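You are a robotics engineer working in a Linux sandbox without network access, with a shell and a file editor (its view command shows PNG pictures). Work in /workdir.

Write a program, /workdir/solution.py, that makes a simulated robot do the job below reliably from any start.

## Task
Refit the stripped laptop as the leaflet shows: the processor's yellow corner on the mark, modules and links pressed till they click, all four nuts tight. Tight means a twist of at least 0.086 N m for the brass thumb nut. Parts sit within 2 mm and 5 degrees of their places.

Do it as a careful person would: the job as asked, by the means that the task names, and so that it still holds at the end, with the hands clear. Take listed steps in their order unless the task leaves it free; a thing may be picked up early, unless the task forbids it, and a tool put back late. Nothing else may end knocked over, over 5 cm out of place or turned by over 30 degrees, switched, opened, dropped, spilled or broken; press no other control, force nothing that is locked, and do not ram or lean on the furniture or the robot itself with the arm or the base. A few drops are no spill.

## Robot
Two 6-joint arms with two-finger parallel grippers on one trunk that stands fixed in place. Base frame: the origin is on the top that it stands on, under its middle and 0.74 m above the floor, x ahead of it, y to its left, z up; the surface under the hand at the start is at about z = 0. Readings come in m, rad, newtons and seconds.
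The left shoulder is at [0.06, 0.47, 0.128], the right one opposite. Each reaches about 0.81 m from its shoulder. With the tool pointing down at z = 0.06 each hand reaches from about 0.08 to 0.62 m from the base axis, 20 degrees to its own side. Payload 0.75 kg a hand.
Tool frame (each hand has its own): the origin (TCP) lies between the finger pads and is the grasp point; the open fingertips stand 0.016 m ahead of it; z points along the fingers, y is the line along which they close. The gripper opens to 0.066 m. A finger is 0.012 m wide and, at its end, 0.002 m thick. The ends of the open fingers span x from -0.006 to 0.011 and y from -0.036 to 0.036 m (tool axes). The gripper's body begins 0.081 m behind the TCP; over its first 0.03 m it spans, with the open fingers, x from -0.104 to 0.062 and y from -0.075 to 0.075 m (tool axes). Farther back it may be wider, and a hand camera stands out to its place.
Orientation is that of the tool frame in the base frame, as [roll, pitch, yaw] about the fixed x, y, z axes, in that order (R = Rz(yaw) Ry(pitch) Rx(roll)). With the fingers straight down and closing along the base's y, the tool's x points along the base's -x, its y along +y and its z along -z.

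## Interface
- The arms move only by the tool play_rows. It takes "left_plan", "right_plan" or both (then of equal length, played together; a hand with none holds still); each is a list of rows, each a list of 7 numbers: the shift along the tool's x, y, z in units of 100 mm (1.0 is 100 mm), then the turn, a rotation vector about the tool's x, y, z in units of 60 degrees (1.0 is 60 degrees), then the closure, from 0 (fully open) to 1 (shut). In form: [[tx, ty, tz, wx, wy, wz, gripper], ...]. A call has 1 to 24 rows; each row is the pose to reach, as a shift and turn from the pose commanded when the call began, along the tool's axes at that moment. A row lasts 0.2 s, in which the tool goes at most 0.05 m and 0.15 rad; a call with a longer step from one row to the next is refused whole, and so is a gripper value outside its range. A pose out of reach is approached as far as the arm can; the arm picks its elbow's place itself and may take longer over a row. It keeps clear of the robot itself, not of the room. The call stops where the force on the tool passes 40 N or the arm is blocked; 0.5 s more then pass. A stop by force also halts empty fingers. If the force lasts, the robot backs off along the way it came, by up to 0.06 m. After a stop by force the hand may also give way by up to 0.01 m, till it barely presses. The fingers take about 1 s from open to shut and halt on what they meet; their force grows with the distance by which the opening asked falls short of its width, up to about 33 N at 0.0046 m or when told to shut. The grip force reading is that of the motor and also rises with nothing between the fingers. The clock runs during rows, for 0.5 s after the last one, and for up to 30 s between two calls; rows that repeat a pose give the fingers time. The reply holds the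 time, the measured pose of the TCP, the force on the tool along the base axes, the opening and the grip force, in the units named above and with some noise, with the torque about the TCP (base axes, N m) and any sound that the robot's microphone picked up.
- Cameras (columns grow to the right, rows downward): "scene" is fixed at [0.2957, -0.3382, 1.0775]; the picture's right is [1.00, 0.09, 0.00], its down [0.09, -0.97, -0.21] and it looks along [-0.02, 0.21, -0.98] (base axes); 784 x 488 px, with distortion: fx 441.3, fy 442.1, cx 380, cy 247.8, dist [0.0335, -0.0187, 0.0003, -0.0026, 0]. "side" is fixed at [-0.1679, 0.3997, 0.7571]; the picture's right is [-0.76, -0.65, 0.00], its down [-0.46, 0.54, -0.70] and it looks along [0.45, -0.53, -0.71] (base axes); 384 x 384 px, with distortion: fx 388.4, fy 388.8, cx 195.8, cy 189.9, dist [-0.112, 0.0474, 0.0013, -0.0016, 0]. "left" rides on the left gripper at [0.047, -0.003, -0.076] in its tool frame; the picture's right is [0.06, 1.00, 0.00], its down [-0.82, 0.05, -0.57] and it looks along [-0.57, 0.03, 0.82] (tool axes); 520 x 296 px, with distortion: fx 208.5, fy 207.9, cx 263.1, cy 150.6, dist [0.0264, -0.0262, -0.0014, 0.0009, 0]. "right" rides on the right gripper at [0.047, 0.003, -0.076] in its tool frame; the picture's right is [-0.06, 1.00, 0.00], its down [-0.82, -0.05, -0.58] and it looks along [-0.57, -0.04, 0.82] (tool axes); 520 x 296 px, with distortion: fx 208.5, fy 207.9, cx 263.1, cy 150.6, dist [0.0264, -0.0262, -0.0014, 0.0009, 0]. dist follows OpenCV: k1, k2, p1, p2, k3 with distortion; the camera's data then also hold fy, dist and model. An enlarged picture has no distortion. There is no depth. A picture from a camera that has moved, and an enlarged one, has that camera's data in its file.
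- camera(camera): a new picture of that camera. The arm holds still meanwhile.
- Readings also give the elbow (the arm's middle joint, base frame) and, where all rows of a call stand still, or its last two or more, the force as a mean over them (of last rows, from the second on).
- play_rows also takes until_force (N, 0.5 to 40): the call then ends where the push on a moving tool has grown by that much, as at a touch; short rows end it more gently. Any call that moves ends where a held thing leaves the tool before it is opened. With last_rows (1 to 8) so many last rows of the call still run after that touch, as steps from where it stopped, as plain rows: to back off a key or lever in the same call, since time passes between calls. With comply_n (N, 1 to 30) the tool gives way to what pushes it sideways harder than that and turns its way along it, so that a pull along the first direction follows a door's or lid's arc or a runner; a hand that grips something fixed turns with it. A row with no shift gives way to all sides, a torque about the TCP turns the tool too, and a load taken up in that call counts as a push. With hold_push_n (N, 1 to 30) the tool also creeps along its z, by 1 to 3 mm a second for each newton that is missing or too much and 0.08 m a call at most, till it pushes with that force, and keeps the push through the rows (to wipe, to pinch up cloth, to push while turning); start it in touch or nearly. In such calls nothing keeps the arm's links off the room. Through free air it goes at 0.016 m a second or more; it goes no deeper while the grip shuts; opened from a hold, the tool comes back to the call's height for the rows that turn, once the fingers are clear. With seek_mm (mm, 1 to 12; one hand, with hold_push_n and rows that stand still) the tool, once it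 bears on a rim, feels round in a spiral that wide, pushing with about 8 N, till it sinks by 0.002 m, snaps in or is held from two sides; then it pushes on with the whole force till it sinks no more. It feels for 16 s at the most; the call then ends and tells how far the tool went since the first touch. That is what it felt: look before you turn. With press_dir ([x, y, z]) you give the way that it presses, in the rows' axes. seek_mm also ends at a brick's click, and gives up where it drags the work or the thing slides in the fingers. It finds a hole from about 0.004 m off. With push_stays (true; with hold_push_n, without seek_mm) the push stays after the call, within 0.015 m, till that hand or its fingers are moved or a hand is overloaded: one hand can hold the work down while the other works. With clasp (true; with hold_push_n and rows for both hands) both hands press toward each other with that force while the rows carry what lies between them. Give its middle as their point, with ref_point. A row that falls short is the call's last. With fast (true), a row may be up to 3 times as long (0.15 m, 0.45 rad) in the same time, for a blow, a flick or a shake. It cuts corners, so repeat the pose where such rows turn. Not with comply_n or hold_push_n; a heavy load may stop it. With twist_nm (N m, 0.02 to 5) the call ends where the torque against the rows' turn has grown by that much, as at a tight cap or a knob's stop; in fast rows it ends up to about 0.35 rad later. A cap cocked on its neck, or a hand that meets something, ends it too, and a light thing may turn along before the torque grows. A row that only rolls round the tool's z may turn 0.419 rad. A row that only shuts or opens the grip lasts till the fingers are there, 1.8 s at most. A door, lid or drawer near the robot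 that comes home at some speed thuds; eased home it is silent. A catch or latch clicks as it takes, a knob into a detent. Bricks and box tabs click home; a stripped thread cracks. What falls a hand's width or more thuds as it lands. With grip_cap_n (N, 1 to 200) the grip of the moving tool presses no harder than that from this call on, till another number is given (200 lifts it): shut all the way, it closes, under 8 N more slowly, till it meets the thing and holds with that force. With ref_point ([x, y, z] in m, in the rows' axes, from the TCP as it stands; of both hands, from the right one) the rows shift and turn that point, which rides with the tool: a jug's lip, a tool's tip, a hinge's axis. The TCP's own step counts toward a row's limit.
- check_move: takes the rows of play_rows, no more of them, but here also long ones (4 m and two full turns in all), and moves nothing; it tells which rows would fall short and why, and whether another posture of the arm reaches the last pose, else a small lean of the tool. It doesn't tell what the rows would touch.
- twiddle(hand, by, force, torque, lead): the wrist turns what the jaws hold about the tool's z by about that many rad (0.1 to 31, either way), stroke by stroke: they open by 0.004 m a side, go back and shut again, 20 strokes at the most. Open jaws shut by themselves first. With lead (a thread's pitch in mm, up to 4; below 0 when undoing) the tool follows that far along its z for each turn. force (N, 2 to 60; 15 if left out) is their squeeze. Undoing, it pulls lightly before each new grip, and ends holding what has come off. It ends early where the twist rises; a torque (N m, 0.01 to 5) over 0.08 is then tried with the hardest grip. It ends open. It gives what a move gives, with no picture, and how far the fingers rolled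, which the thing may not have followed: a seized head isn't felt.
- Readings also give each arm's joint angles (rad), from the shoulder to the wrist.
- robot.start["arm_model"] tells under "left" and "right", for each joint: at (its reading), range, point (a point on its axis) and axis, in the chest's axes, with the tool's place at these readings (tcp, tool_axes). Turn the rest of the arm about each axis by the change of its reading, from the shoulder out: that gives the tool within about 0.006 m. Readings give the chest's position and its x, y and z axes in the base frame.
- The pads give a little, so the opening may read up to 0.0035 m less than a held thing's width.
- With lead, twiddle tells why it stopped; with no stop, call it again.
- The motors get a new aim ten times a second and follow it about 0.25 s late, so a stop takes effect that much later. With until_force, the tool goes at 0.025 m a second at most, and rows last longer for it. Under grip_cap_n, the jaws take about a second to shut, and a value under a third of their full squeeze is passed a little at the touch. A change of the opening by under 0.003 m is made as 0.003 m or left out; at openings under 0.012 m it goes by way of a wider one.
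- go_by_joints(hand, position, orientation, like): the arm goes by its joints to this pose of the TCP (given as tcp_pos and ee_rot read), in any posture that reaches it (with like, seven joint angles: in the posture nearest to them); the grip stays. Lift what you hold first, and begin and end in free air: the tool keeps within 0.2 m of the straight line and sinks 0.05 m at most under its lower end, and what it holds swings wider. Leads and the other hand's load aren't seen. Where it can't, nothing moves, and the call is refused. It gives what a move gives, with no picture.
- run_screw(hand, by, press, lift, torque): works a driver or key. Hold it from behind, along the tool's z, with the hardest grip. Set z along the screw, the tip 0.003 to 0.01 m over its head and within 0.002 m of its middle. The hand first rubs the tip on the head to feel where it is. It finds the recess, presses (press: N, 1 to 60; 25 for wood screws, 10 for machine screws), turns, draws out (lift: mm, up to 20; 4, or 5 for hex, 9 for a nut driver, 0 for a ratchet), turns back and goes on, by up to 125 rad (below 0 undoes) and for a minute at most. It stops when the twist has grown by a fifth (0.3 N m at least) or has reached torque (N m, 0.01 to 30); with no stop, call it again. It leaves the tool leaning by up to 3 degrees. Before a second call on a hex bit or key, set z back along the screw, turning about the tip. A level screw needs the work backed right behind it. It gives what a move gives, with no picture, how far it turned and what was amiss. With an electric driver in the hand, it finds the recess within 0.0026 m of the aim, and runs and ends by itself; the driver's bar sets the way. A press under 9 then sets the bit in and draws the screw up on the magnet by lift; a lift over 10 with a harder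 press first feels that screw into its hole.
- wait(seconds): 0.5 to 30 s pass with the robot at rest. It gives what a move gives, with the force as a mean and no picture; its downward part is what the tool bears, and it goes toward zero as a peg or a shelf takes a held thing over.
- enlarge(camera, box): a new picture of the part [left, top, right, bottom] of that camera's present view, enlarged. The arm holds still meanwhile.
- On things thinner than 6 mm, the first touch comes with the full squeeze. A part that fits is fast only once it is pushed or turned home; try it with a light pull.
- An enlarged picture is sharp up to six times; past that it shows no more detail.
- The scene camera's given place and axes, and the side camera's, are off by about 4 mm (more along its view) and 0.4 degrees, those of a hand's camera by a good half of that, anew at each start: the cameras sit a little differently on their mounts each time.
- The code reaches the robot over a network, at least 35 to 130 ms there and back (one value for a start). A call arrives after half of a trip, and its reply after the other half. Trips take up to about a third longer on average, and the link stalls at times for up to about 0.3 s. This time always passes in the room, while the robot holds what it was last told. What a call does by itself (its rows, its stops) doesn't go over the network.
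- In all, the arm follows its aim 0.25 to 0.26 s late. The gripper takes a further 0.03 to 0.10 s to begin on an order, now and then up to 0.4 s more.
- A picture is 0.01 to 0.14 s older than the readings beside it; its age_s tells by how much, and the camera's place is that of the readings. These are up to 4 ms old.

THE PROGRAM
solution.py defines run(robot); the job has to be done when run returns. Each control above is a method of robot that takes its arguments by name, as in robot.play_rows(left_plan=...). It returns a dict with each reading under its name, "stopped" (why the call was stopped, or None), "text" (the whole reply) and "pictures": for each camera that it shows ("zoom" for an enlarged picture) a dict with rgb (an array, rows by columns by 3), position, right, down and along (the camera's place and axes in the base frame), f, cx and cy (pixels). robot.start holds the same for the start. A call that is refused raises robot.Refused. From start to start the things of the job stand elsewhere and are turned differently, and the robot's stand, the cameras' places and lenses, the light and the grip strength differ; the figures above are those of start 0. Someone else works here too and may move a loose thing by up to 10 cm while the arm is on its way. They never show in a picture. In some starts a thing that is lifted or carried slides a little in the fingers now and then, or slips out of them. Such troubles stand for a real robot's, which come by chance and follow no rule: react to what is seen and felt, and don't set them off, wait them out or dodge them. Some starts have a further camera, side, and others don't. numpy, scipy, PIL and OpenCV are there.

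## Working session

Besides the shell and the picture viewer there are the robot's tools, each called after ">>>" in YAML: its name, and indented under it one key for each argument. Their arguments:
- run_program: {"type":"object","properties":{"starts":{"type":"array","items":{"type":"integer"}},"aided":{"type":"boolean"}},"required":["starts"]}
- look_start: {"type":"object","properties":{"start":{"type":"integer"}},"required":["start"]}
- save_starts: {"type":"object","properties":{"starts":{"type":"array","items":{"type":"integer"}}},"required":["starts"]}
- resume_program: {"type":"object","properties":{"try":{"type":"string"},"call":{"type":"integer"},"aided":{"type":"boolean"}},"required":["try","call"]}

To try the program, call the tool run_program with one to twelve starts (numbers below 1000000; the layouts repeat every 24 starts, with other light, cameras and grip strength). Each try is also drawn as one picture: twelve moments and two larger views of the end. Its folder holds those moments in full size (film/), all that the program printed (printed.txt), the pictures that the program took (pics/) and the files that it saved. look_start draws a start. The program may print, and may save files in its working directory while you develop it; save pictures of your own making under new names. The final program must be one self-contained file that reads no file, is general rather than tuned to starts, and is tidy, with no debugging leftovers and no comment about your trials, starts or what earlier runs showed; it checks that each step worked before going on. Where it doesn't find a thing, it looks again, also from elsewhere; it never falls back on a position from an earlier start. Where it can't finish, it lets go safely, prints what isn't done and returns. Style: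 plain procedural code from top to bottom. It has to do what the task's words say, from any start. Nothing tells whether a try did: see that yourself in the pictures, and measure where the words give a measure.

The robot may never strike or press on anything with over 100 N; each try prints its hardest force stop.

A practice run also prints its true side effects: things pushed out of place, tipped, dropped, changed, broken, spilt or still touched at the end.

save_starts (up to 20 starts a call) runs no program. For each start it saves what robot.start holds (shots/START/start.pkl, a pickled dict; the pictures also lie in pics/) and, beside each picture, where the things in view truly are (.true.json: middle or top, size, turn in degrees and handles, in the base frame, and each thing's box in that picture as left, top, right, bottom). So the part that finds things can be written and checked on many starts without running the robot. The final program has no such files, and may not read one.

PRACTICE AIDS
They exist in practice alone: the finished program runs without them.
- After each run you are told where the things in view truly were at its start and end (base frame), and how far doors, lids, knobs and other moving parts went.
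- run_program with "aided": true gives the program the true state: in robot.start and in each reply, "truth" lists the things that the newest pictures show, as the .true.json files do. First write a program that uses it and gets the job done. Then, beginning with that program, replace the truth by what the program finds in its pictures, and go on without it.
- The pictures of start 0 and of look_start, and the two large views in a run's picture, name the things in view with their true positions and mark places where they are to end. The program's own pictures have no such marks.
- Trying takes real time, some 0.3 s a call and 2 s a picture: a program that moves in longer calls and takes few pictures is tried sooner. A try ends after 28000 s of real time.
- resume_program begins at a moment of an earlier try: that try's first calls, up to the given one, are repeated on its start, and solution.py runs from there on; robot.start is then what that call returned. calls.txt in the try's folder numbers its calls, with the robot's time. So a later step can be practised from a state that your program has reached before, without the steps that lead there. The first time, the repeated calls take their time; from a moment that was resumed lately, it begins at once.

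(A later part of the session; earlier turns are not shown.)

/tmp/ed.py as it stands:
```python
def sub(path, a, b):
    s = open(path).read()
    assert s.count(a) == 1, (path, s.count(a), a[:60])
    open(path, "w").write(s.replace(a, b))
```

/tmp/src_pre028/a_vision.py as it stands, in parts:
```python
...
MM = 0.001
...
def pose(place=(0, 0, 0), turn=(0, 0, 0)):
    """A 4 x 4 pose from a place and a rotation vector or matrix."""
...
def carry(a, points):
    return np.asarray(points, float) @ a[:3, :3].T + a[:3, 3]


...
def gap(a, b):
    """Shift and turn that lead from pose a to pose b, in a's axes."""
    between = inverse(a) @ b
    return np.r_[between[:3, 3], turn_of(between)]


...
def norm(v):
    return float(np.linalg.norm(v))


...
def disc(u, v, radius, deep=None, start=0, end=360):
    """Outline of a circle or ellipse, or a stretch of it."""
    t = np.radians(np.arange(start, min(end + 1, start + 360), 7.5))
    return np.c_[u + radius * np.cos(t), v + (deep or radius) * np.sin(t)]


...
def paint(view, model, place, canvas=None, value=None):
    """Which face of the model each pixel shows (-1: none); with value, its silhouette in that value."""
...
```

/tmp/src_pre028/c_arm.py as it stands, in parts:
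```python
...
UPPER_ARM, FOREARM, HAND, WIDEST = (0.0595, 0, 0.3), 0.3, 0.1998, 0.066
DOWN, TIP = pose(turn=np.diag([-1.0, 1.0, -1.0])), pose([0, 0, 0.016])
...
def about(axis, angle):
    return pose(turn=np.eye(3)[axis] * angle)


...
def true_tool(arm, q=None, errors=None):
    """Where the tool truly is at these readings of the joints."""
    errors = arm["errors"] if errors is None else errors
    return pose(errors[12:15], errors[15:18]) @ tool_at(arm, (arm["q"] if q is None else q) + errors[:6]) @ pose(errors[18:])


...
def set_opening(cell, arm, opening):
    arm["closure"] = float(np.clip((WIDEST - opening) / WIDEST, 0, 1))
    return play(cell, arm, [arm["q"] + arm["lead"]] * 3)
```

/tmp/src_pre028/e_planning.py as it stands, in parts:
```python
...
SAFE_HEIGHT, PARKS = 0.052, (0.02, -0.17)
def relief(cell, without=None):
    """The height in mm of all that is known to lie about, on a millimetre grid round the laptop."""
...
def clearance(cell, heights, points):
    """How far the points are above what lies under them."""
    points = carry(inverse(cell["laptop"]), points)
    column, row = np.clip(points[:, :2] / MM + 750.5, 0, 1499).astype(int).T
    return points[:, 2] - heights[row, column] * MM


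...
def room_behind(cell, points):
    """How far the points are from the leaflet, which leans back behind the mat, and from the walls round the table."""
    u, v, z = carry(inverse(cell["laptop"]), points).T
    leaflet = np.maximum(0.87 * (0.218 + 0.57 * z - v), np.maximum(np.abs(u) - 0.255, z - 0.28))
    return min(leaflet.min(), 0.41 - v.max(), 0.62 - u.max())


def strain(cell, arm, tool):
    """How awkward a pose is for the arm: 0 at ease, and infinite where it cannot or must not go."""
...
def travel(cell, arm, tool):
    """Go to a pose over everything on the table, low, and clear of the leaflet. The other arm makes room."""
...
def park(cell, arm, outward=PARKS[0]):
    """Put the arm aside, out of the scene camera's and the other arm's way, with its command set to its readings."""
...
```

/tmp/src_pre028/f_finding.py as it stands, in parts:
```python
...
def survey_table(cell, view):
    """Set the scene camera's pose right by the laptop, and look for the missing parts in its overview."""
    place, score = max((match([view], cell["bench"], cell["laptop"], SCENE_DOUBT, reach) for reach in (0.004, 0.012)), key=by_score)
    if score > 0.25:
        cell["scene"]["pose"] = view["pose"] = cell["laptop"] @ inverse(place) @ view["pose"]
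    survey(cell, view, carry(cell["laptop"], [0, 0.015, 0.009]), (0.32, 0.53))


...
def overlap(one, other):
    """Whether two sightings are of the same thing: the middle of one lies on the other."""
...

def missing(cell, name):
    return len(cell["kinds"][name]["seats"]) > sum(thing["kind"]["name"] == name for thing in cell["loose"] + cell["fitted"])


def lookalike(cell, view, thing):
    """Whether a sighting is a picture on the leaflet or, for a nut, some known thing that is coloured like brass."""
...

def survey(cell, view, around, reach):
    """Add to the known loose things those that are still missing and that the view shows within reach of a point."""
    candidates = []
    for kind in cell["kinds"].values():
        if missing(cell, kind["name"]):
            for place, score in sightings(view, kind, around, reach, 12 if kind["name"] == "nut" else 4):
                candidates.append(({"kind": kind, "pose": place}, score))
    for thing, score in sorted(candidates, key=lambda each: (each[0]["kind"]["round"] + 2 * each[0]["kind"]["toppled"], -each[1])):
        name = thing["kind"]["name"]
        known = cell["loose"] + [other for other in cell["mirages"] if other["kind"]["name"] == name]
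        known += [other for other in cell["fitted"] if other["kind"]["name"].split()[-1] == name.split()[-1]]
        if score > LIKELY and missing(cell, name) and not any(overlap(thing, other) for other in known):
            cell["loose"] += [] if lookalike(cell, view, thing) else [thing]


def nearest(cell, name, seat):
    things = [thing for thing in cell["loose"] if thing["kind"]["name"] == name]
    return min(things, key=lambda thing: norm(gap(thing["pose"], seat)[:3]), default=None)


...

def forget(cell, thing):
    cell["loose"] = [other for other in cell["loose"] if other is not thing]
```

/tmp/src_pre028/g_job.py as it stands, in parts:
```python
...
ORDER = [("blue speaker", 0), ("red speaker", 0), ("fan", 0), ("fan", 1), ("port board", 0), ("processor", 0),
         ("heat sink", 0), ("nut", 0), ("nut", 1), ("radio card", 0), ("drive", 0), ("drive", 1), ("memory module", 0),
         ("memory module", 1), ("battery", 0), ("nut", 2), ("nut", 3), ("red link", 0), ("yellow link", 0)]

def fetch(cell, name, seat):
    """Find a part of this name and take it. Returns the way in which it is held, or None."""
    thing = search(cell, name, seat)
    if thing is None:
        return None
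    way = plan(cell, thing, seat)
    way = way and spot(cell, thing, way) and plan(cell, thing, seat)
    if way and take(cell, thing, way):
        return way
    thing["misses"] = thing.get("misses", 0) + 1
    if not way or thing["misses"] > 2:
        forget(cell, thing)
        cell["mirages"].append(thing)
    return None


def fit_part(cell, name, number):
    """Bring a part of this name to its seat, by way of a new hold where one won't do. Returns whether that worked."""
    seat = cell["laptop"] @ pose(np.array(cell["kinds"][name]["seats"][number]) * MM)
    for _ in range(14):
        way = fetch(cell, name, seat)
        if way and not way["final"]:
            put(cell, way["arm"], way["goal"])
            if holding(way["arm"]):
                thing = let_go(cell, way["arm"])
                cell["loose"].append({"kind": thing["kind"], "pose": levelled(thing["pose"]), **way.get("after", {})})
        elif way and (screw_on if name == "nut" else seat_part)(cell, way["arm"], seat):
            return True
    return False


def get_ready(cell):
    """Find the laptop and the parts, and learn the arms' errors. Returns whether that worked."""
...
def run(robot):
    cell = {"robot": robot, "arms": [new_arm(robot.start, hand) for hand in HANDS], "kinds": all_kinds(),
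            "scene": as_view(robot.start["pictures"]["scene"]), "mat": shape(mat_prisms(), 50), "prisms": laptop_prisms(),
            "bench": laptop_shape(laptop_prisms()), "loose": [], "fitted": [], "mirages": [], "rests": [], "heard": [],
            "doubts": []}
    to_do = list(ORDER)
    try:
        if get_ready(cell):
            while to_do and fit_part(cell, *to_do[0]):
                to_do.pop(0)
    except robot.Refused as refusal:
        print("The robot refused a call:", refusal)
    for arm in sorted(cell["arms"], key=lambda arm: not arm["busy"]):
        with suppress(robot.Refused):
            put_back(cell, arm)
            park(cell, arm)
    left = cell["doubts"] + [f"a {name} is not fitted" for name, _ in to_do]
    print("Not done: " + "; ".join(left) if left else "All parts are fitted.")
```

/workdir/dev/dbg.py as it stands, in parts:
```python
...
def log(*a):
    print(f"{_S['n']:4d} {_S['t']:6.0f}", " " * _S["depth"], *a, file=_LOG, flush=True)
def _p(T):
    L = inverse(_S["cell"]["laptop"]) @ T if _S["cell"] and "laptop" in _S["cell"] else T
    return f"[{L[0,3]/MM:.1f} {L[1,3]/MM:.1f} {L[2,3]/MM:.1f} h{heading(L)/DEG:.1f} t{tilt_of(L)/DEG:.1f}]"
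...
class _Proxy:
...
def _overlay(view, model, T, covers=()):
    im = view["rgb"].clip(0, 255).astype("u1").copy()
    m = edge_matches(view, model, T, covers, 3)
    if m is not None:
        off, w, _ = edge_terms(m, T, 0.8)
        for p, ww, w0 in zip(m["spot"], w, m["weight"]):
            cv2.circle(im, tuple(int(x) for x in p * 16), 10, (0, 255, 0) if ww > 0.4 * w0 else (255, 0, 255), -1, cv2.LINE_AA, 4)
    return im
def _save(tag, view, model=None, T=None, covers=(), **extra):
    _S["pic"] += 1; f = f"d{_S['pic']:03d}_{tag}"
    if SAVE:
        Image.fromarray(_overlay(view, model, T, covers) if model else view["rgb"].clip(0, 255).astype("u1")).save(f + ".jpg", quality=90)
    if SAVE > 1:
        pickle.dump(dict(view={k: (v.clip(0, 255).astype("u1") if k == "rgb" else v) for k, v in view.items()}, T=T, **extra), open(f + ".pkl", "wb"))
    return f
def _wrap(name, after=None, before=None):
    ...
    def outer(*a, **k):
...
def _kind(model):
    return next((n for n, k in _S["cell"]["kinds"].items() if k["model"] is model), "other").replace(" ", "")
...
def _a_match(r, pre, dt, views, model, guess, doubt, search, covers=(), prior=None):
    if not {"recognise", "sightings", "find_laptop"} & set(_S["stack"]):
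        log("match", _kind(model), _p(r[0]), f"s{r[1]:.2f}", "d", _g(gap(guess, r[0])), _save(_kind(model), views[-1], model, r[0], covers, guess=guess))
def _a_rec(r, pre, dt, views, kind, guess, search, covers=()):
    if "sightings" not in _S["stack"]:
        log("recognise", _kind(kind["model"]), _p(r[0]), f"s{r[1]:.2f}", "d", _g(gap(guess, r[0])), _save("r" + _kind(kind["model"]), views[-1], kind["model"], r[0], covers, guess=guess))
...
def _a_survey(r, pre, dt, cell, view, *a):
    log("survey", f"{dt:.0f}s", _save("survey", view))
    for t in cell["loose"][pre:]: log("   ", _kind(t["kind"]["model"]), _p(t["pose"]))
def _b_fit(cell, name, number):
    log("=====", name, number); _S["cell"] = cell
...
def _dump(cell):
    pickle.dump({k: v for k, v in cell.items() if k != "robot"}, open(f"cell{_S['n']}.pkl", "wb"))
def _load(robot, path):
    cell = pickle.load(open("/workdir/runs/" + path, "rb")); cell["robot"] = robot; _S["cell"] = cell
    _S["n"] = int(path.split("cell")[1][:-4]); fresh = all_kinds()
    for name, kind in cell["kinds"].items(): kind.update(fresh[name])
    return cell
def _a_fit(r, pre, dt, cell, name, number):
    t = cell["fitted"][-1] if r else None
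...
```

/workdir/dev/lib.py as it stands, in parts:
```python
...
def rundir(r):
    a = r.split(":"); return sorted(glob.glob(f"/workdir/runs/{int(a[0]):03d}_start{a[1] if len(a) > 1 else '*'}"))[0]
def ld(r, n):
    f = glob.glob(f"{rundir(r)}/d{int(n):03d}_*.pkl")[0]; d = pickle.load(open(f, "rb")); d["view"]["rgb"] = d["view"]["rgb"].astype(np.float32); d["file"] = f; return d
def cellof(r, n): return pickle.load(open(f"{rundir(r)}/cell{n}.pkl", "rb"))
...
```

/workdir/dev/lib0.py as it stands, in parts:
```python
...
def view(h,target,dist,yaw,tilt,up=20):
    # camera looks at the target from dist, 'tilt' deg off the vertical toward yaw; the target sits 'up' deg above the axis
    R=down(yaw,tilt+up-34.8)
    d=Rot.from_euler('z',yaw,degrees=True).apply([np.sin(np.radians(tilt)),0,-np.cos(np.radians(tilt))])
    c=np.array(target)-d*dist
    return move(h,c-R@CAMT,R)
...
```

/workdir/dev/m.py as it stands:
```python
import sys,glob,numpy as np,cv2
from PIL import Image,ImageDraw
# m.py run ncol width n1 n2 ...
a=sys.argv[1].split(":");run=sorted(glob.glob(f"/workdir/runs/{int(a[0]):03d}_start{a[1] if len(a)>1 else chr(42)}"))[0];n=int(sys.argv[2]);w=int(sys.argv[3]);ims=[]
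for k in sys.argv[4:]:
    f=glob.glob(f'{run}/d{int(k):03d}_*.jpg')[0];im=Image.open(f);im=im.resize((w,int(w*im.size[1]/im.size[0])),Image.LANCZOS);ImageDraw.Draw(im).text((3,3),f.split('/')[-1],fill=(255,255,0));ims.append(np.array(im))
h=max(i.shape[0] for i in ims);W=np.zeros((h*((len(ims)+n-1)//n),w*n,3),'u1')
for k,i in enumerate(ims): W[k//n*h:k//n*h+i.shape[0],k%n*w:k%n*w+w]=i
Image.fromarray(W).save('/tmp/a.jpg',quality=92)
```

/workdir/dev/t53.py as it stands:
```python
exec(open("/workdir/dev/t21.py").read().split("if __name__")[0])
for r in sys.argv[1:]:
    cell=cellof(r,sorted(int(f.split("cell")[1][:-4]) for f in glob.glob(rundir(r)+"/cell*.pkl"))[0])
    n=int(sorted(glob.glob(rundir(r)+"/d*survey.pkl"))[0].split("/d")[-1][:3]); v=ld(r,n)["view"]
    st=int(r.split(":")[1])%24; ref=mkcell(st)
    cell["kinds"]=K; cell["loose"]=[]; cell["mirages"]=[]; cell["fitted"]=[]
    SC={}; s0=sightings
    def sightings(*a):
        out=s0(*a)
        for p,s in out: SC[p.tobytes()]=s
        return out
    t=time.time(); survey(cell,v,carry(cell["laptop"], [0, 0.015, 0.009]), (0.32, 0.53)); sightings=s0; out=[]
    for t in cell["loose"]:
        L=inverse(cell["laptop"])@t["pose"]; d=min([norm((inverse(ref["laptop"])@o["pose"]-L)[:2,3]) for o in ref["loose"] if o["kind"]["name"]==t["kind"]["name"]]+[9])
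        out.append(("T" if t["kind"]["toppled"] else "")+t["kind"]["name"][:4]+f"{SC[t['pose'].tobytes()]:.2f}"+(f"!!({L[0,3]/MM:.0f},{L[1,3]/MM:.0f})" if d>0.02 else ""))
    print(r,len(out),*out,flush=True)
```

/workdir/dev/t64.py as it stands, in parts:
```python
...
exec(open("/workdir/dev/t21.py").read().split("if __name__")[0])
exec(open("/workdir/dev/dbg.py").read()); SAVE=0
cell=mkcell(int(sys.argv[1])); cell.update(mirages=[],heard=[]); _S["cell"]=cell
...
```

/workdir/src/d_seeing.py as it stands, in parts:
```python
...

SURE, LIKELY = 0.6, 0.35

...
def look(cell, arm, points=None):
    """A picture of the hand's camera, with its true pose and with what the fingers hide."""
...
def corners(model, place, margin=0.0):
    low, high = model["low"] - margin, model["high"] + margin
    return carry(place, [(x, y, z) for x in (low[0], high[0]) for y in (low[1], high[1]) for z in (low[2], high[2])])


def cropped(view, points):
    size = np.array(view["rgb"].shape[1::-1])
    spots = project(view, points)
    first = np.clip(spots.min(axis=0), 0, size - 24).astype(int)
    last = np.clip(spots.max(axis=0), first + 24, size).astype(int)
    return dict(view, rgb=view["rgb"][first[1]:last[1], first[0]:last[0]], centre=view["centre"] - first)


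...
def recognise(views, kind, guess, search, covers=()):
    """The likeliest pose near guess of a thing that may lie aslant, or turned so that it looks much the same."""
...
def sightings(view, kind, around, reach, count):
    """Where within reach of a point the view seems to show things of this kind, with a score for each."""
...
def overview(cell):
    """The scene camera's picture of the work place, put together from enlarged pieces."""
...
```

```bash
cd /workdir && cat > /tmp/p2.py <<'EOF'
exec(open("/tmp/ed.py").read())
s=open("src/f_finding.py").read()
a=s.index("def survey(cell"); b=s.index("def forget(")
new='''def resting(cell, heights, view, place):
    """A sighting's pose, slid along the line of sight till it rests on what is known to lie there."""
    toward = view["pose"][:3, 3] - place[:3, 3]
    line = place[:3, 3] + np.outer(np.linspace(0.04, 0, 41) - place[2, 3], toward / toward[2])
    return pose(line[np.argmin(clearance(cell, heights, line) > 0.5 * MM)], place[:3, :3])


def is_new(cell, view, thing, score):
    """Whether a sighting is of something not yet known. A sure one may lie on a thing of another sort."""
    sort = thing["kind"]["name"].split()[-1]
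    known = [other for other in cell["loose"] + cell["fitted"] if other["kind"]["name"].endswith(sort)]
    if score < SURE:
        known += cell["loose"] + [other for other in cell["mirages"] if other["kind"]["name"].endswith(sort)]
    return score > LIKELY and not any(overlap(thing, other) for other in known) and not lookalike(cell, view, thing)


def survey(cell, view, around, reach):
    """Add to the known loose things those that are still missing and that the view shows within reach of a point."""
    heights, candidates = relief(dict(cell, loose=[])), []
    for kind in cell["kinds"].values():
        if missing(cell, kind["name"]):
            for place, score in sightings(view, kind, around, reach, 12 if kind["name"] == "nut" else 4):
                rest = resting(cell, heights, view, place)
                if abs(rest[2, 3] - place[2, 3]) > 5 * MM:
                    place, score = max([(place, score), recognise([view], kind, rest, 0.005)], key=by_score)
                candidates.append(({"kind": kind, "pose": place}, score))
    for thing, score in sorted(candidates, key=lambda each: (each[0]["kind"]["name"] == "nut", -each[1])):
        if missing(cell, thing["kind"]["name"]) and is_new(cell, view, thing, score):
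            cell["loose"].append(thing)


def survey_from_near(cell, spot):
    """Look for the missing things round a spot, with the hand's camera that best looks down on it."""
    point, ways = np.r_[spot[:2], 0.013], []
    for turn in np.arange(12) * np.pi / 6:
        for lean in (0, 0.3, -0.3, 0.6, -0.6):
            tool = pose(point, [0, 0, turn]) @ DOWN @ about(1, lean) @ pose([0.045, 0, -0.19])
            ways += [(tool, strain(cell, arm, tool) + 4 * (lean - 0.25) ** 2, arm) for arm in cell["arms"]]
    tool, cost, arm = min(ways, key=by_score)
    if cost < np.inf:
        travel(cell, arm, tool)
        set_opening(cell, arm, WIDEST)
        survey(cell, look(cell, arm), point, 0.12)


def search(cell, name):
    """Look for the missing things of this name: under the hand that worked last, with the scene camera, and all over."""
    last = true_tool(max(cell["arms"], key=lambda arm: arm["busy"]))[:3, 3]
    if missing(cell, name):
        survey_from_near(cell, last)
    for outward in PARKS:
        if missing(cell, name):
            for arm in cell["arms"]:
                park(cell, arm, outward)
            survey_table(cell, overview(cell))
    spots = carry(cell["laptop"], [(0.15 * u, 0.15 * v, 0) for u in range(-3, 4) for v in (-1.5, -0.5, 0.5, 1.5)])
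    for spot in sorted(spots, key=lambda spot: norm(spot - last)):
        if missing(cell, name):
            survey_from_near(cell, spot)
    if missing(cell, name):
        cell["mirages"] = []


def loose_ones(cell, name, seat):
    """The loose things of this name: first those that lie in the laptop, where they are in the way, then the nearest."""
    def remoteness(thing):
        outside = (np.abs(gap(cell["laptop"], thing["pose"])[:2]) > cell["bench"]["high"][:2]).any()
        return outside, norm(gap(thing["pose"], seat)[:3])

    return sorted((thing for thing in cell["loose"] if thing["kind"]["name"] == name), key=remoteness)


'''
open("src/f_finding.py","w").write(s[:a]+new+s[b:])
sub("src/g_job.py",'''def fetch(cell, name, seat):
    """Find a part of this name and take it. Returns the way in which it is held, or None."""
    thing = search(cell, name, seat)
    if thing is None:
        return None
    way''','''def fetch(cell, thing, seat):
    """Take a loose thing for this seat. Returns the way in which it is held, or None."""
    way''')
sub("src/g_job.py",'''    """Bring a part of this name to its seat, by way of a new hold where one won't do. Returns whether that worked."""
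    seat = cell["laptop"] @ pose(np.array(cell["kinds"][name]["seats"][number]) * MM)
    for _ in range(14):
        way = fetch(cell, name, seat)
''','''    """Bring a part of this name to its seat, by way of a new hold where one won't do. Returns whether that worked.

    One that gets lost is looked for at once, even if there are others, since it may have fallen in their way."""
    seat, things = cell["laptop"] @ pose(np.array(cell["kinds"][name]["seats"][number]) * MM), []
    for _ in range(16):
        if len(loose_ones(cell, name, seat)) < max(len(things), 1):
            search(cell, name)
        things = loose_ones(cell, name, seat)
        way = things and fetch(cell, things[0], seat)
''')
EOF
python /tmp/p2.py; python - <<'EOF'
exec(open("/workdir/dev/lib.py").read())
cell=cellof("27:36",sorted(int(f.split("cell")[1][:-4]) for f in glob.glob(rundir("27:36")+"/cell*.pkl"))[0]); arm=cell["arms"][0]
for lean in (-.3,0,.3,.6):
    tool=DOWN@about(1,lean)@pose([0.045,0,-0.19]); print(lean, tool[:3,3]/MM,(tool@arm["eye"])[:3,3]/MM)
print(arm["lens"]["rgb"].shape, ld("27:36",10)["view"]["rgb"].shape, ld("27:36",10)["view"]["f"])
EOF
```

```text
-0.3 [-99.1   0.  168.2] [-166.5   -2.2  226.9]
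0 [-45.   0. 190.] [-92.1  -2.2 266. ]
0.3 [ 13.2   0.  194.8] [ -9.4  -2.2 281.3]
0.6 [ 70.1   0.  182.2] [ 74.2  -2.2 271.5]
(296, 520, 3) (295, 520, 3) 178.6
```

```bash
cd /workdir && python - <<'EOF'
exec(open("/tmp/ed.py").read())
sub("src/f_finding.py","survey(cell, look(cell, arm), point, 0.12)","survey(cell, look(cell, arm, point + disc(0, 0, 0.11) @ np.eye(2, 3)), point, 0.12)")
sub("dev/t53.py","""    SC={}; s0=sightings
    def sightings(*a):
        out=s0(*a)
        for p,s in out: SC[p.tobytes()]=s
        return out
""","""    SC={}; s0=is_new
    def is_new(cell,view,thing,score):
        SC[thing["pose"].tobytes()]=score
        return s0(cell,view,thing,score)
""")
sub("dev/t53.py","sightings=s0; out=[]","is_new=s0; out=[f'{time.time()-t:.0f}s']")
sub("dev/t53.py","print(r,len(out),","print(r,len(out)-1,")
EOF
(python dev/t53.py 27:26 27:28 27:31 27:32 27:33 27:34 > /tmp/o1 2>&1 & python dev/t53.py 27:35 27:36 27:37 27:39 27:45 27:46 > /tmp/o2 2>&1; wait); cat /tmp/o1 /tmp/o2
```

```text
27:26 19 38s batt0.85 red 0.82 fan0.78 blue0.77 fan0.76 radi0.76 driv0.74 driv0.74 port0.73 heat0.72 yell0.69 memo0.68 proc0.68 memo0.68 red 0.68 nut0.76!!(275,-102) nut0.76!!(-130,-234) nut0.75!!(46,-176) Tnut0.58
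27:28 19 37s yell0.79 radi0.79 batt0.77 memo0.76 heat0.75 blue0.75 driv0.72 memo0.72 driv0.72 fan0.72 proc0.69 fan0.69 port0.67 red 0.66 red 0.59 nut0.79!!(228,-148) nut0.78!!(-151,-245) nut0.75!!(72,-203) nut0.71
27:31 19 38s batt0.87 blue0.82 fan0.82 memo0.78 radi0.77 fan0.75 heat0.74 driv0.72 proc0.70 port0.70 memo0.70 red 0.69 driv0.69 yell0.68 red 0.65 nut0.76!!(165,-166) nut0.75!!(18,-169) nut0.71 nut0.61!!(-311,-104)
27:32 16 43s fan0.76 yell0.74 port0.71 proc0.68 driv0.65 driv0.65 fan0.64 blue0.61 batt0.59 heat0.59 red 0.59 red 0.58 nut0.66 nut0.66!!(-67,-174) nut0.64!!(21,-179) nut0.62!!(88,-167)
27:33 19 41s driv0.83 driv0.83 radi0.82 memo0.81 proc0.80 batt0.80 blue0.79 memo0.78 red 0.77 fan0.75 port0.74 red 0.72 heat0.72 yell0.69 fan0.68 nut0.78!!(212,-2) nut0.68!!(-250,-108) nut0.67!!(105,-240) Tnut0.58
27:34 10 41s radi0.83 batt0.76 fan0.72 memo0.68 memo0.67 driv0.62 heat0.59 driv0.55 proc0.50!!(-11,9) blue0.37
27:35 19 39s red 0.86 yell0.81 batt0.80 radi0.79 memo0.77 fan0.76 driv0.74 driv0.74 memo0.73 fan0.72 port0.72 heat0.72 red 0.70 blue0.63 proc0.62 nut0.80!!(167,-232) nut0.74!!(-236,-253) nut0.74!!(-5,-171) nut0.73
27:36 19 35s fan0.83 batt0.83 radi0.82 fan0.78 driv0.76 port0.76 driv0.75 heat0.74 memo0.74 blue0.74 proc0.71 red 0.70 memo0.70 red 0.69 yell0.69 nut0.83!!(5,-208) nut0.81 nut0.76!!(230,-29) nut0.73!!(-269,-33)
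27:37 19 37s batt0.87 red 0.84 blue0.82 fan0.78 port0.76 proc0.75 radi0.75 red 0.75 driv0.72 driv0.71 heat0.71 memo0.70 fan0.70 memo0.69 yell0.62 nut0.78!!(52,-154) nut0.77 nut0.77!!(100,-195) nut0.74!!(-287,-264)
27:39 19 35s batt0.84 fan0.82 radi0.82 blue0.80 red 0.80 fan0.76 port0.75 proc0.74 driv0.74 yell0.74 driv0.74 heat0.72 memo0.71 red 0.70 memo0.69 nut0.82!!(22,-169) nut0.78 nut0.78!!(194,-37) nut0.73!!(-150,-246)
27:45 19 37s batt0.87 radi0.85 fan0.82 blue0.80 driv0.77 red 0.77 driv0.74 heat0.73 fan0.71 memo0.71 port0.71 memo0.71 yell0.69 proc0.66 red 0.60 nut0.81!!(262,-130) nut0.76!!(-138,-206) nut0.73!!(128,-236) nut0.65
27:46 19 47s batt0.87 radi0.81 blue0.80 fan0.79 fan0.77 red 0.76 heat0.74 memo0.74 driv0.73 port0.72 memo0.71 driv0.70 yell0.69 proc0.69 red 0.67 nut0.76!!(150,-210) nut0.76!!(-288,-229) nut0.65 Tnut0.64!!(200,-128)
```

```bash
cd /workdir && ls runs/027_start34/*survey.jpg; grep -E "survey|spot|plan" runs/027_start34/log.txt | cut -c1-150 | head -30; python dev/m.py 27:34 2 800 $(ls runs/027_start34/*survey.jpg | sed 's/.*\/d\([0-9]*\)_.*/\1/' | head -4)
```

```text
runs/027_start34/d003_survey.jpg
runs/027_start34/d041_survey.jpg
runs/027_start34/d044_survey.jpg
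runs/027_start34/d056_survey.jpg
runs/027_start34/d089_survey.jpg
runs/027_start34/d092_survey.jpg
runs/027_start34/d102_survey.jpg
runs/027_start34/d105_survey.jpg
runs/027_start34/d108_survey.jpg
runs/027_start34/d111_survey.jpg
runs/027_start34/d114_survey.jpg
runs/027_start34/d117_survey.jpg
runs/027_start34/d120_survey.jpg
runs/027_start34/d123_survey.jpg
runs/027_start34/d126_survey.jpg
runs/027_start34/d129_survey.jpg
runs/027_start34/d132_survey.jpg
runs/027_start34/d135_survey.jpg
runs/027_start34/d138_survey.jpg
runs/027_start34/d141_survey.jpg
runs/027_start34/d144_survey.jpg
runs/027_start34/d147_survey.jpg
runs/027_start34/d150_survey.jpg
runs/027_start34/d153_survey.jpg
runs/027_start34/d156_survey.jpg
runs/027_start34/d159_survey.jpg
runs/027_start34/d162_survey.jpg
runs/027_start34/d165_survey.jpg
runs/027_start34/d168_survey.jpg
runs/027_start34/d171_survey.jpg
runs/027_start34/d174_survey.jpg
runs/027_start34/d177_survey.jpg
runs/027_start34/d180_survey.jpg
runs/027_start34/d183_survey.jpg
  15      7  survey 41s d003_survey
  58    102   plan blue speaker [-261.8 -93.5 7.6 h-102.7 t0.3] left lean 0 cost 0.3 final True open 50 hold [ 0.   2.4 20. ] goal [-138.0 -76.0 17.0 
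  64    115   spot -> True
  66    115   plan blue speaker [-264.1 -93.4 7.9 h-101.4 t0.3] left lean 10 cost 0.1 final True open 50 hold [ 0.   3.1 20.2] goal [-138.0 -76.0 17.0
 120    160   survey 24s d041_survey
 134    194   survey 16s d044_survey
 136    194   plan red speaker [122.1 -217.1 4.3 h96.4 t1.3] right lean 20 cost 15.7 final True open 66 hold [-0.1  0.  22. ] goal [138.0 -76.0 17.0 h
 142    221   spot -> True
 144    221   plan red speaker [130.6 -219.1 0.6 h96.7 t0.1] right lean 20 cost 15.6 final True open 66 hold [-0.1  0.  22. ] goal [138.0 -76.0 17.0 h
 186    259   plan fan [-230.7 88.3 7.1 h0.1 t0.1] left lean 20 cost 0.7 final True open 66 hold [-0.   2.1 20. ] goal [-120.0 66.0 17.0 h0.0 t0.0] 0s
 193    273   spot -> False
 194    273   plan fan [133.6 -86.2 13.9 h-90.8 t17.6] right lean 0 cost 1.1 final True open 66 hold [-2.4  1.5 22.8] goal [-120.0 66.0 17.0 h0.0 t0.0
 201    286   spot -> False
 215    292   survey 9s d056_survey
 219    292   plan fan [-256.1 5.2 6.9 h2.9 t0.0] left lean 28 cost 0.8 final True open 66 hold [-0.  -0.  19.4] goal [-120.0 66.0 17.0 h0.0 t0.0] 0s
 224    312   spot -> True
 226    312   plan fan [-257.9 5.4 7.3 h3.0 t0.0] left lean 28 cost 0.7 final True open 63 hold [-0.  -0.  19.4] goal [-120.0 66.0 17.0 h0.0 t0.0] 0s
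 364    417   plan fan [-116.2 66.2 21.8 h-0.7 t8.3] right lean 10 cost 0.6 final True open 66 hold [-0.   2.9 20.2] goal [-120.0 66.0 17.0 h0.0 t0.0]
 372    435   spot -> True
 373    435   plan fan [-116.3 65.5 21.8 h-0.7 t8.7] right lean 10 cost 0.3 final True open 66 hold [-0.   2.9 20.2] goal [-120.0 66.0 17.0 h0.0 t0.0]
 434    485   survey 10s d089_survey
 448    503   survey 10s d092_survey
 449    503   plan fan [208.4 32.9 8.1 h14.5 t0.1] right lean 10 cost 0.3 final True open 66 hold [ 0.   9.1 20.2] goal [120.0 66.0 17.0 h0.0 t0.0] 0s
 455    522   spot -> True
 456    522   plan fan [208.9 33.3 7.5 h14.2 t0.0] right lean 10 cost 0.2 final True open 66 hold [ 0.   9.1 20.2] goal [120.0 66.0 17.0 h0.0 t0.0] 0s
 514    565   survey 5s d102_survey
 528    578   survey 5s d105_survey
 542    591   survey 5s d108_survey
 556    604   survey 7s d111_survey
 570    622   survey 9s d114_survey
```

View /tmp/a.jpg

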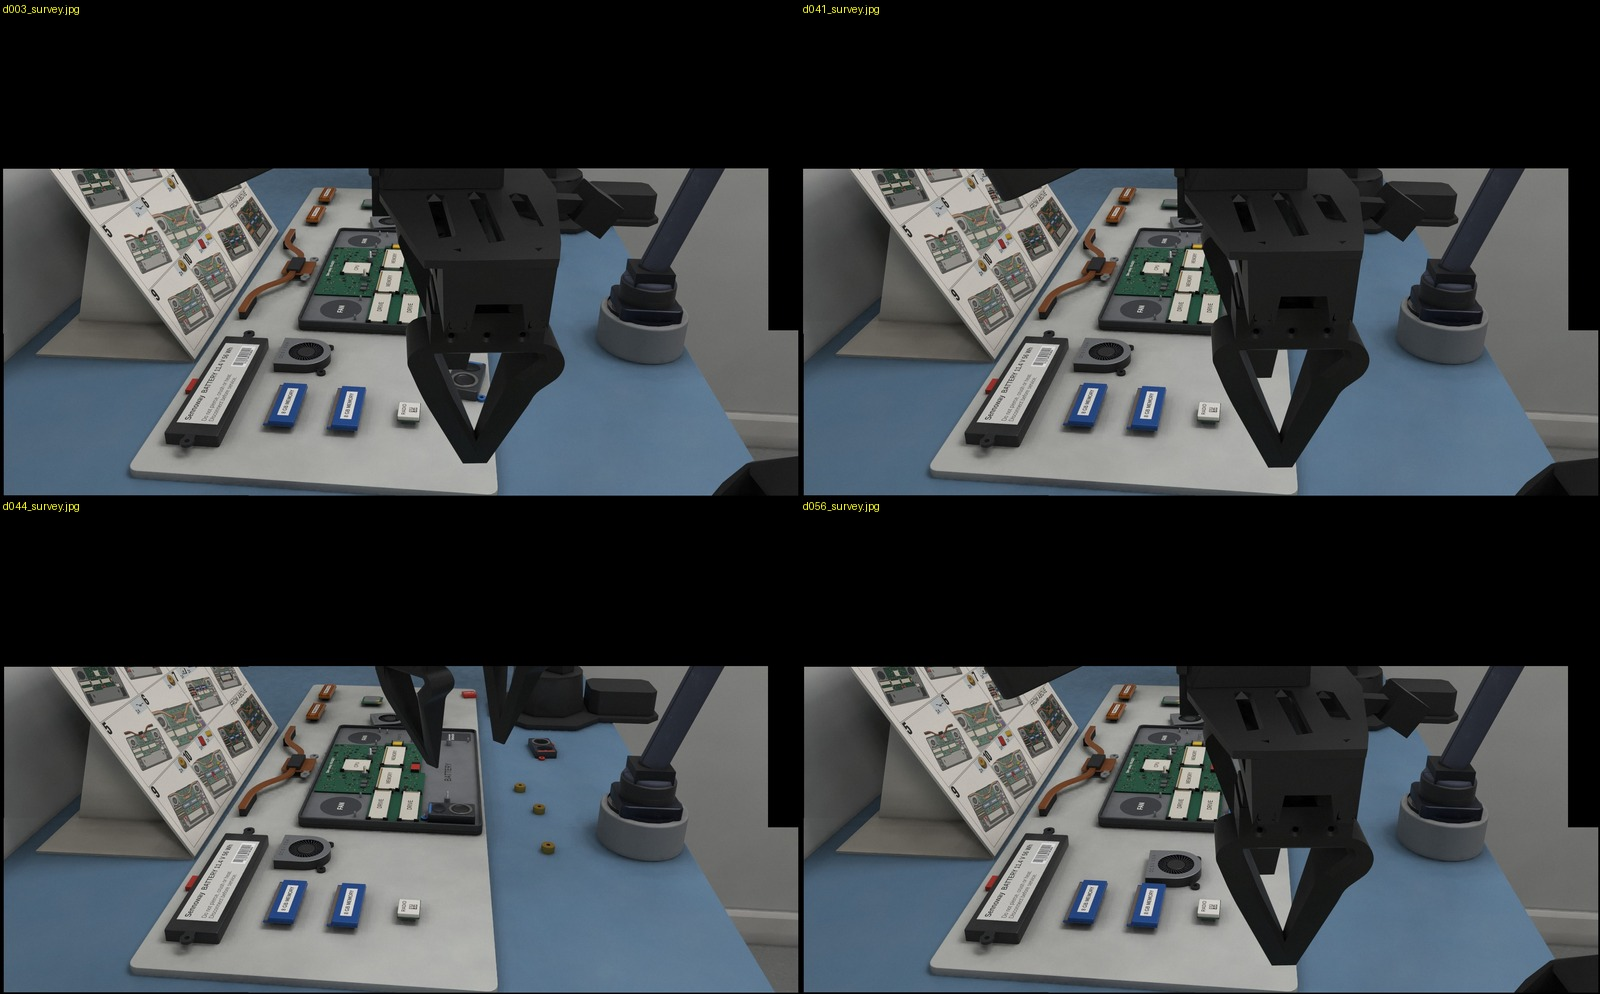

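```bash
cd /workdir && cat > /tmp/p3.py <<'EOF'
exec(open("/tmp/ed.py").read())
s=open("src/f_finding.py").read()
a=s.index("def missing(cell"); b=s.index("def loose_ones(")
new='''def missing(cell, *names):
    known = [thing["kind"]["name"] for thing in cell["loose"] + cell["fitted"]]
    return any(known.count(name) < len(cell["kinds"][name]["seats"]) for name in names)


def resting(cell, heights, view, place):
    """A sighting's pose, slid along the line of sight till it rests on what is known to lie there."""
    toward = view["pose"][:3, 3] - place[:3, 3]
    line = place[:3, 3] + np.outer(np.linspace(0.04, 0, 41) - place[2, 3], toward / toward[2])
    return pose(line[np.argmin(clearance(cell, heights, line) > 0.5 * MM)], place[:3, :3])


def adopt(cell, least):
    """Count the best sightings, down to the least score, among the loose things, as far as such things are missing.

    A sure one may lie on a thing of another sort, or where a closer look found nothing before."""
    for thing, score in sorted(cell["sightings"], key=by_score, reverse=True):
        name = thing["kind"]["name"]
        known = [other for other in cell["loose"] + cell["fitted"] + (cell["mirages"] if score < SURE else [])
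                 if other["kind"]["name"].endswith(name.split()[-1])] + (cell["loose"] if score < SURE else [])
        if score > least and missing(cell, name) and not any(overlap(thing, other) for other in known):
            cell["loose"].append(thing)


def survey(cell, view, around, reach):
    """Look for the missing things within reach of a point, but not among the pictures on the leaflet."""
    heights = relief(dict(cell, loose=[]))
    for kind in cell["kinds"].values():
        if missing(cell, kind["name"]):
            for place, score in sightings(view, kind, around, reach, 12 if kind["name"] == "nut" else 4):
                rest = resting(cell, heights, view, place)
                if abs(rest[2, 3] - place[2, 3]) > 5 * MM:
                    place, score = max([(place, score), recognise([view], kind, rest, 0.005)], key=by_score)
                if room_behind(cell, np.linspace(place[:3, 3], view["pose"][:3, 3], 100)) > -0.005:
                    cell["sightings"].append(({"kind": kind, "pose": place}, score))
    adopt(cell, FAIR)


def survey_from_near(cell, spot):
    """Look for the missing things round a spot, with the hand's camera that best looks down on it."""
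    point, ways = np.r_[spot[:2], 0.013], []
    for turn in np.arange(12) * np.pi / 6:
        for lean in (0, 0.3, -0.3, 0.6, -0.6):
            tool = pose(point, [0, 0, turn]) @ DOWN @ about(1, lean) @ pose([0.045, 0, -0.19])
            ways += [(tool, strain(cell, arm, tool) + 4 * (lean - 0.25) ** 2, arm) for arm in cell["arms"]]
    tool, cost, arm = min(ways, key=by_score)
    if cost < np.inf:
        travel(cell, arm, tool)
        set_opening(cell, arm, WIDEST)
        survey(cell, look(cell, arm, point + disc(0, 0, 0.11) @ np.eye(2, 3)), point, 0.12)


def search(cell, *names):
    """Look for the missing things of these names: under the hand that worked last, with the scene camera, and all over."""
    last, cell["sightings"] = true_tool(max(cell["arms"], key=lambda arm: arm["busy"]))[:3, 3], []
    if missing(cell, *names):
        survey_from_near(cell, last)
    for outward in PARKS:
        if missing(cell, *names):
            for arm in cell["arms"]:
                park(cell, arm, outward)
            survey_table(cell, overview(cell))
    spots = carry(cell["laptop"], [(0.15 * u, 0.15 * v, 0) for u in range(-3, 4) for v in (-1.5, -0.5, 0.5, 1.5)])
    for spot in sorted(spots, key=lambda spot: norm(spot - last)):
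        if missing(cell, *names):
            survey_from_near(cell, spot)
    adopt(cell, LIKELY)
    if missing(cell, *names):
        cell["mirages"] = []


'''
open("src/f_finding.py","w").write(s[:a]+new+s[b:])
sub("src/d_seeing.py","SURE, LIKELY = 0.6, 0.35","SURE, FAIR, LIKELY = 0.6, 0.52, 0.35")
sub("src/g_job.py",'''"mirages": [], "rests": [], "heard": [],
            "doubts": []}''','''"sightings": [], "mirages": [], "rests": [],
            "heard": [], "doubts": []}''')
sub("src/g_job.py",'''        if get_ready(cell):
''','''        if get_ready(cell):
            search(cell, *dict(ORDER))
''')
sub("dev/dbg.py",'''    log("survey", f"{dt:.0f}s", _save("survey", view))
''','''    log("survey", f"{dt:.0f}s", _save("survey", view, args=a, cell=pickle.dumps({k: cell[k] for k in ("laptop", "prisms", "rests")}), loose=[(_kind(t["kind"]["model"]), t["pose"]) for t in cell["loose"]], fitted=[(_kind(t["kind"]["model"]), t["pose"]) for t in cell["fitted"]]), " ".join(f"{_kind(t['kind']['model'])[:8]}{s:.2f}" for t, s in sorted(cell["sightings"], key=by_score)[::-1][:3]))
''')
sub("dev/dbg.py",'''    for t in cell["loose"][pre:]: log("   ", _kind(t["kind"]["model"]), _p(t["pose"]))
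''','''def _a_adopt(r, pre, dt, cell, least):
    for t in cell["loose"][pre:]: log("   adopt", _kind(t["kind"]["model"]), _p(t["pose"]), [round(float(s), 2) for o, s in cell["sightings"] if o is t])
_wrap("adopt", _a_adopt, lambda cell, *a: len(cell["loose"]))
_wrap("search", lambda r, p, dt, cell, *names: log("search ->", not missing(cell, *names), f"{dt:.0f}s"))
''')
sub("dev/dbg.py",'''if not {"recognise", "sightings", "find_laptop"} & set(_S["stack"]):''','''if not {"recognise", "sightings", "find_laptop"} & set(_S["stack"]):''')
sub("dev/dbg.py",'''    if "sightings" not in _S["stack"]:''','''    if not {"sightings", "survey"} & set(_S["stack"]):''')
sub("dev/dbg.py",'''    for name, kind in cell["kinds"].items(): kind.update(fresh[name])
''','''    for name, kind in cell["kinds"].items(): kind.update(fresh[name])
    cell.setdefault("sightings", [])
''')
sub("dev/dbg.py",'''    im = view["rgb"].clip(0, 255).astype("u1").copy()
''','''    im = view["rgb"].clip(0, 255).astype("u1").copy()
    model = model["as seen"](view, T) if "as seen" in model else model
''')
sub("dev/dbg.py",'''    pickle.dump({k: v for k, v in cell.items() if k != "robot"}, open(f"cell{_S['n']}.pkl", "wb"))
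''','''    hook = cell["kinds"]["toppled nut"]["model"].pop("as seen")
    pickle.dump({k: v for k, v in cell.items() if k != "robot"}, open(f"cell{_S['n']}.pkl", "wb"))
    cell["kinds"]["toppled nut"]["model"]["as seen"] = hook
''')
sub("dev/t53.py","""    SC={}; s0=is_new
    def is_new(cell,view,thing,score):
        SC[thing["pose"].tobytes()]=score
        return s0(cell,view,thing,score)
""","""    cell["sightings"]=[]
""")
sub("dev/t53.py","is_new=s0; out=","SC={t['pose'].tobytes():s for t,s in cell['sightings']}; out=")
sub("dev/t53.py","""    print(r,len(out)-1,*out,flush=True)""","""    print(r,len(out)-1,*out,flush=True)
    print("     others:",*[("T" if t["kind"]["toppled"] else "")+t["kind"]["name"][:5]+f"{s:.2f}@"+next((o["kind"]["name"][:5] for o in cell["loose"] if overlap(t,o)),str((gap(cell["laptop"],t["pose"])[:2]/MM).round())) for t,s in sorted(cell["sightings"],key=by_score)[::-1] if s>0.4 and not any(t is o for o in cell["loose"])],flush=True)""")
sub("dev/t53.py","if d>0.02 else","if d>0.02 and t['kind']['name']!='nut' else")
EOF
python /tmp/p3.py; (python dev/t53.py 27:26 27:28 27:31 27:32 27:33 27:34 > /tmp/o1 2>&1 & python dev/t53.py 27:35 27:36 27:37 27:39 27:45 27:46 > /tmp/o2 2>&1; wait); cat /tmp/o1 /tmp/o2 | grep -v "^27:.. 19"
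```

```text
     others: batte0.85@batte batte0.85@batte drive0.74@drive drive0.74@drive heat 0.72@heat  blue 0.54@red s Tnut0.53@drive Tnut0.48@drive Tnut0.44@drive red s0.44@blue  Tnut0.43@[86.  8.] Tnut0.42@[366. 193.] Tnut0.40@[366. 193.]
     others: batte0.76@batte heat 0.75@heat  heat 0.75@heat  drive0.72@drive memor0.72@memor drive0.72@drive Tnut0.54@port  Tnut0.49@drive Tnut0.47@drive Tnut0.44@yello batte0.44@batte Tnut0.43@yello red s0.42@blue  yello0.41@[89. 20.] Tnut0.41@drive Tnut0.40@yello
     others: batte0.87@batte heat 0.73@heat  drive0.72@drive drive0.69@drive yello0.66@yello red s0.49@blue  Tnut0.45@drive Tnut0.45@drive radio0.43@[121. -29.] Tnut0.42@port 
27:32 16 77s fan0.76 yell0.74 port0.71 proc0.68 nut0.66 nut0.66 driv0.65 driv0.65 nut0.64 fan0.64 nut0.62 blue0.61 batt0.59 heat0.59 red 0.59 red 0.58
     others: yello0.73@yello drive0.65@drive drive0.65@drive heat 0.59@heat  batte0.58@batte Tnut0.50@nut Tnut0.48@nut blue 0.41@red s
     others: drive0.83@drive drive0.83@drive Tnut0.58@[-194. -127.] blue 0.52@red s batte0.49@batte Tnut0.49@[404.  66.] Tnut0.49@yello Tnut0.48@yello Tnut0.47@[91.  7.] Tnut0.47@[404.  66.] red s0.47@blue  Tnut0.41@drive
27:34 8 79s radi0.83 batt0.76 fan0.72 memo0.68 memo0.67 driv0.62 heat0.59 driv0.55
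     others: batte0.76@batte batte0.76@batte batte0.75@batte memor0.67@memor memor0.67@memor drive0.61@drive drive0.61@drive heat 0.59@heat  proce0.50@[-11.   9.]
     others: batte0.80@batte drive0.74@drive drive0.73@drive heat 0.72@heat  blue 0.55@red s Tnut0.48@[89.  8.] Tnut0.45@drive Tnut0.45@[342.  73.] Tnut0.44@[343.  74.] Tnut0.44@[343.  74.] Tnut0.42@drive Tnut0.41@drive
     others: batte0.83@batte batte0.83@batte drive0.76@drive drive0.75@drive heat 0.74@heat  heat 0.74@heat  memor0.74@memor Tnut0.52@drive Tnut0.50@[87.  6.] Tnut0.48@drive Tnut0.47@drive blue 0.45@red s Tnut0.43@yello Tnut0.40@drive
     others: batte0.82@batte batte0.82@batte drive0.72@drive drive0.72@drive heat 0.71@heat  heat 0.71@heat  blue 0.55@red s Tnut0.54@port  red s0.50@blue  Tnut0.49@[90.  6.] Tnut0.48@drive Tnut0.47@drive Tnut0.46@drive Tnut0.45@drive Tnut0.42@yello
     others: batte0.84@batte drive0.74@drive drive0.74@drive heat 0.72@heat  heat 0.72@heat  batte0.55@batte blue 0.53@red s red s0.50@blue  Tnut0.50@[87.  6.] Tnut0.48@drive Tnut0.44@drive Tnut0.44@drive Tnut0.43@port  radio0.41@[118. -33.]
     others: drive0.77@drive batte0.77@batte drive0.74@drive batte0.72@batte Tnut0.53@yello blue 0.48@red s red s0.45@blue  Tnut0.43@yello radio0.42@[-94.  15.] Tnut0.42@[89.  7.] Tnut0.41@[416. -13.] Tnut0.41@port  Tnut0.41@drive Tnut0.40@drive
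     others: batte0.87@batte heat 0.74@heat  drive0.73@drive drive0.70@drive Tnut0.52@[88. 12.] red l0.49@red l red s0.46@blue 
```

```bash
cd /workdir && cat > /tmp/p4.py <<'EOF'
exec(open("/tmp/ed.py").read())
s=open("src/f_finding.py").read()
a=s.index("def adopt(cell"); b=s.index("def survey(cell")
new='''def looks_like_brass(cell, thing):
    """Whether some known thing that is coloured much like a nut lies just where one seems to be."""
    patch = thing["patch"]
    own = paint(patch, thing["kind"]["model"], thing["pose"]) >= 0
    known = [(cell["bench"], cell["laptop"])] + [(other["kind"]["model"], other["pose"]) for other in cell["loose"]]
    return any((own & (model["colours"][paint(patch, model, at)] @ [1, 0, -1] > 60)).sum() > 0.3 * own.sum() for model, at in known)


def adopt(cell, least):
    """Count the best sightings, down to the least score, among the loose things, as far as such things are missing.

    A sure one may lie on a thing of another sort, or where a closer look found nothing before."""
    for thing, score in sorted(cell["sightings"], key=lambda each: (each[0]["kind"]["name"] == "nut", -each[1])):
        name = thing["kind"]["name"]
        known = [other for other in cell["loose"] + cell["fitted"] + (cell["mirages"] if score < SURE else [])
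                 if other["kind"]["name"].endswith(name.split()[-1])] + (cell["loose"] if score < SURE else [])
        if score > least and missing(cell, name) and not any(overlap(thing, other) for other in known):
            cell["loose"] += [] if name == "nut" and looks_like_brass(cell, thing) else [thing]


'''
open("src/f_finding.py","w").write(s[:a]+new+s[b:])
sub("src/f_finding.py",'''append(({"kind": kind, "pose": place}, score))''','''append(({"kind": kind, "pose": place, "patch": cropped(view, corners(kind["model"], place))}, score))''')
sub("dev/t53.py","if s>0.4 and not any(t is o for o in cell[\"loose\"])]","if s>0.35 and t['kind']['name']=='nut' and not looks_like_brass(cell,t) and not any(t is o for o in cell[\"loose\"])]")
sub("dev/t53.py","if d>0.02 and t['kind']['name']!='nut' else","if d>0.02 and not t['kind']['round'] else")
EOF
python /tmp/p4.py; (python dev/t53.py 27:26 27:28 27:31 27:32 27:33 > /tmp/o1 2>&1 & python dev/t53.py 27:35 27:36 27:37 27:45 27:46 > /tmp/o2 2>&1; wait); cat /tmp/o1 /tmp/o2 | sed -E 's/ (batt|red |fan|blue|radi|driv|port|heat|yell|memo|proc)0\.[0-9]+//g'
```

```text
27:26 19 70s nut0.76 nut0.76 nut0.75 Tnut0.58
     others:
27:28 19 48s nut0.79 nut0.78 nut0.75 nut0.71
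     others:
27:31 19 48s nut0.76 nut0.75 nut0.71 nut0.61
     others:
27:32 16 68s nut0.66 nut0.66 nut0.64 nut0.62
     others:
27:33 19 64s nut0.78 nut0.68 nut0.67 Tnut0.58
     others:
27:35 19 71s nut0.80 nut0.74 nut0.74 nut0.73
     others:
27:36 19 44s nut0.83 nut0.81 nut0.76 nut0.73
     others:
27:37 19 45s nut0.78 nut0.77 nut0.77 nut0.74
     others:
27:45 19 55s nut0.81 nut0.76 nut0.73 nut0.65
     others:
27:46 19 63s nut0.76 nut0.76 nut0.65 Tnut0.64!!(200,-128)
     others:
```

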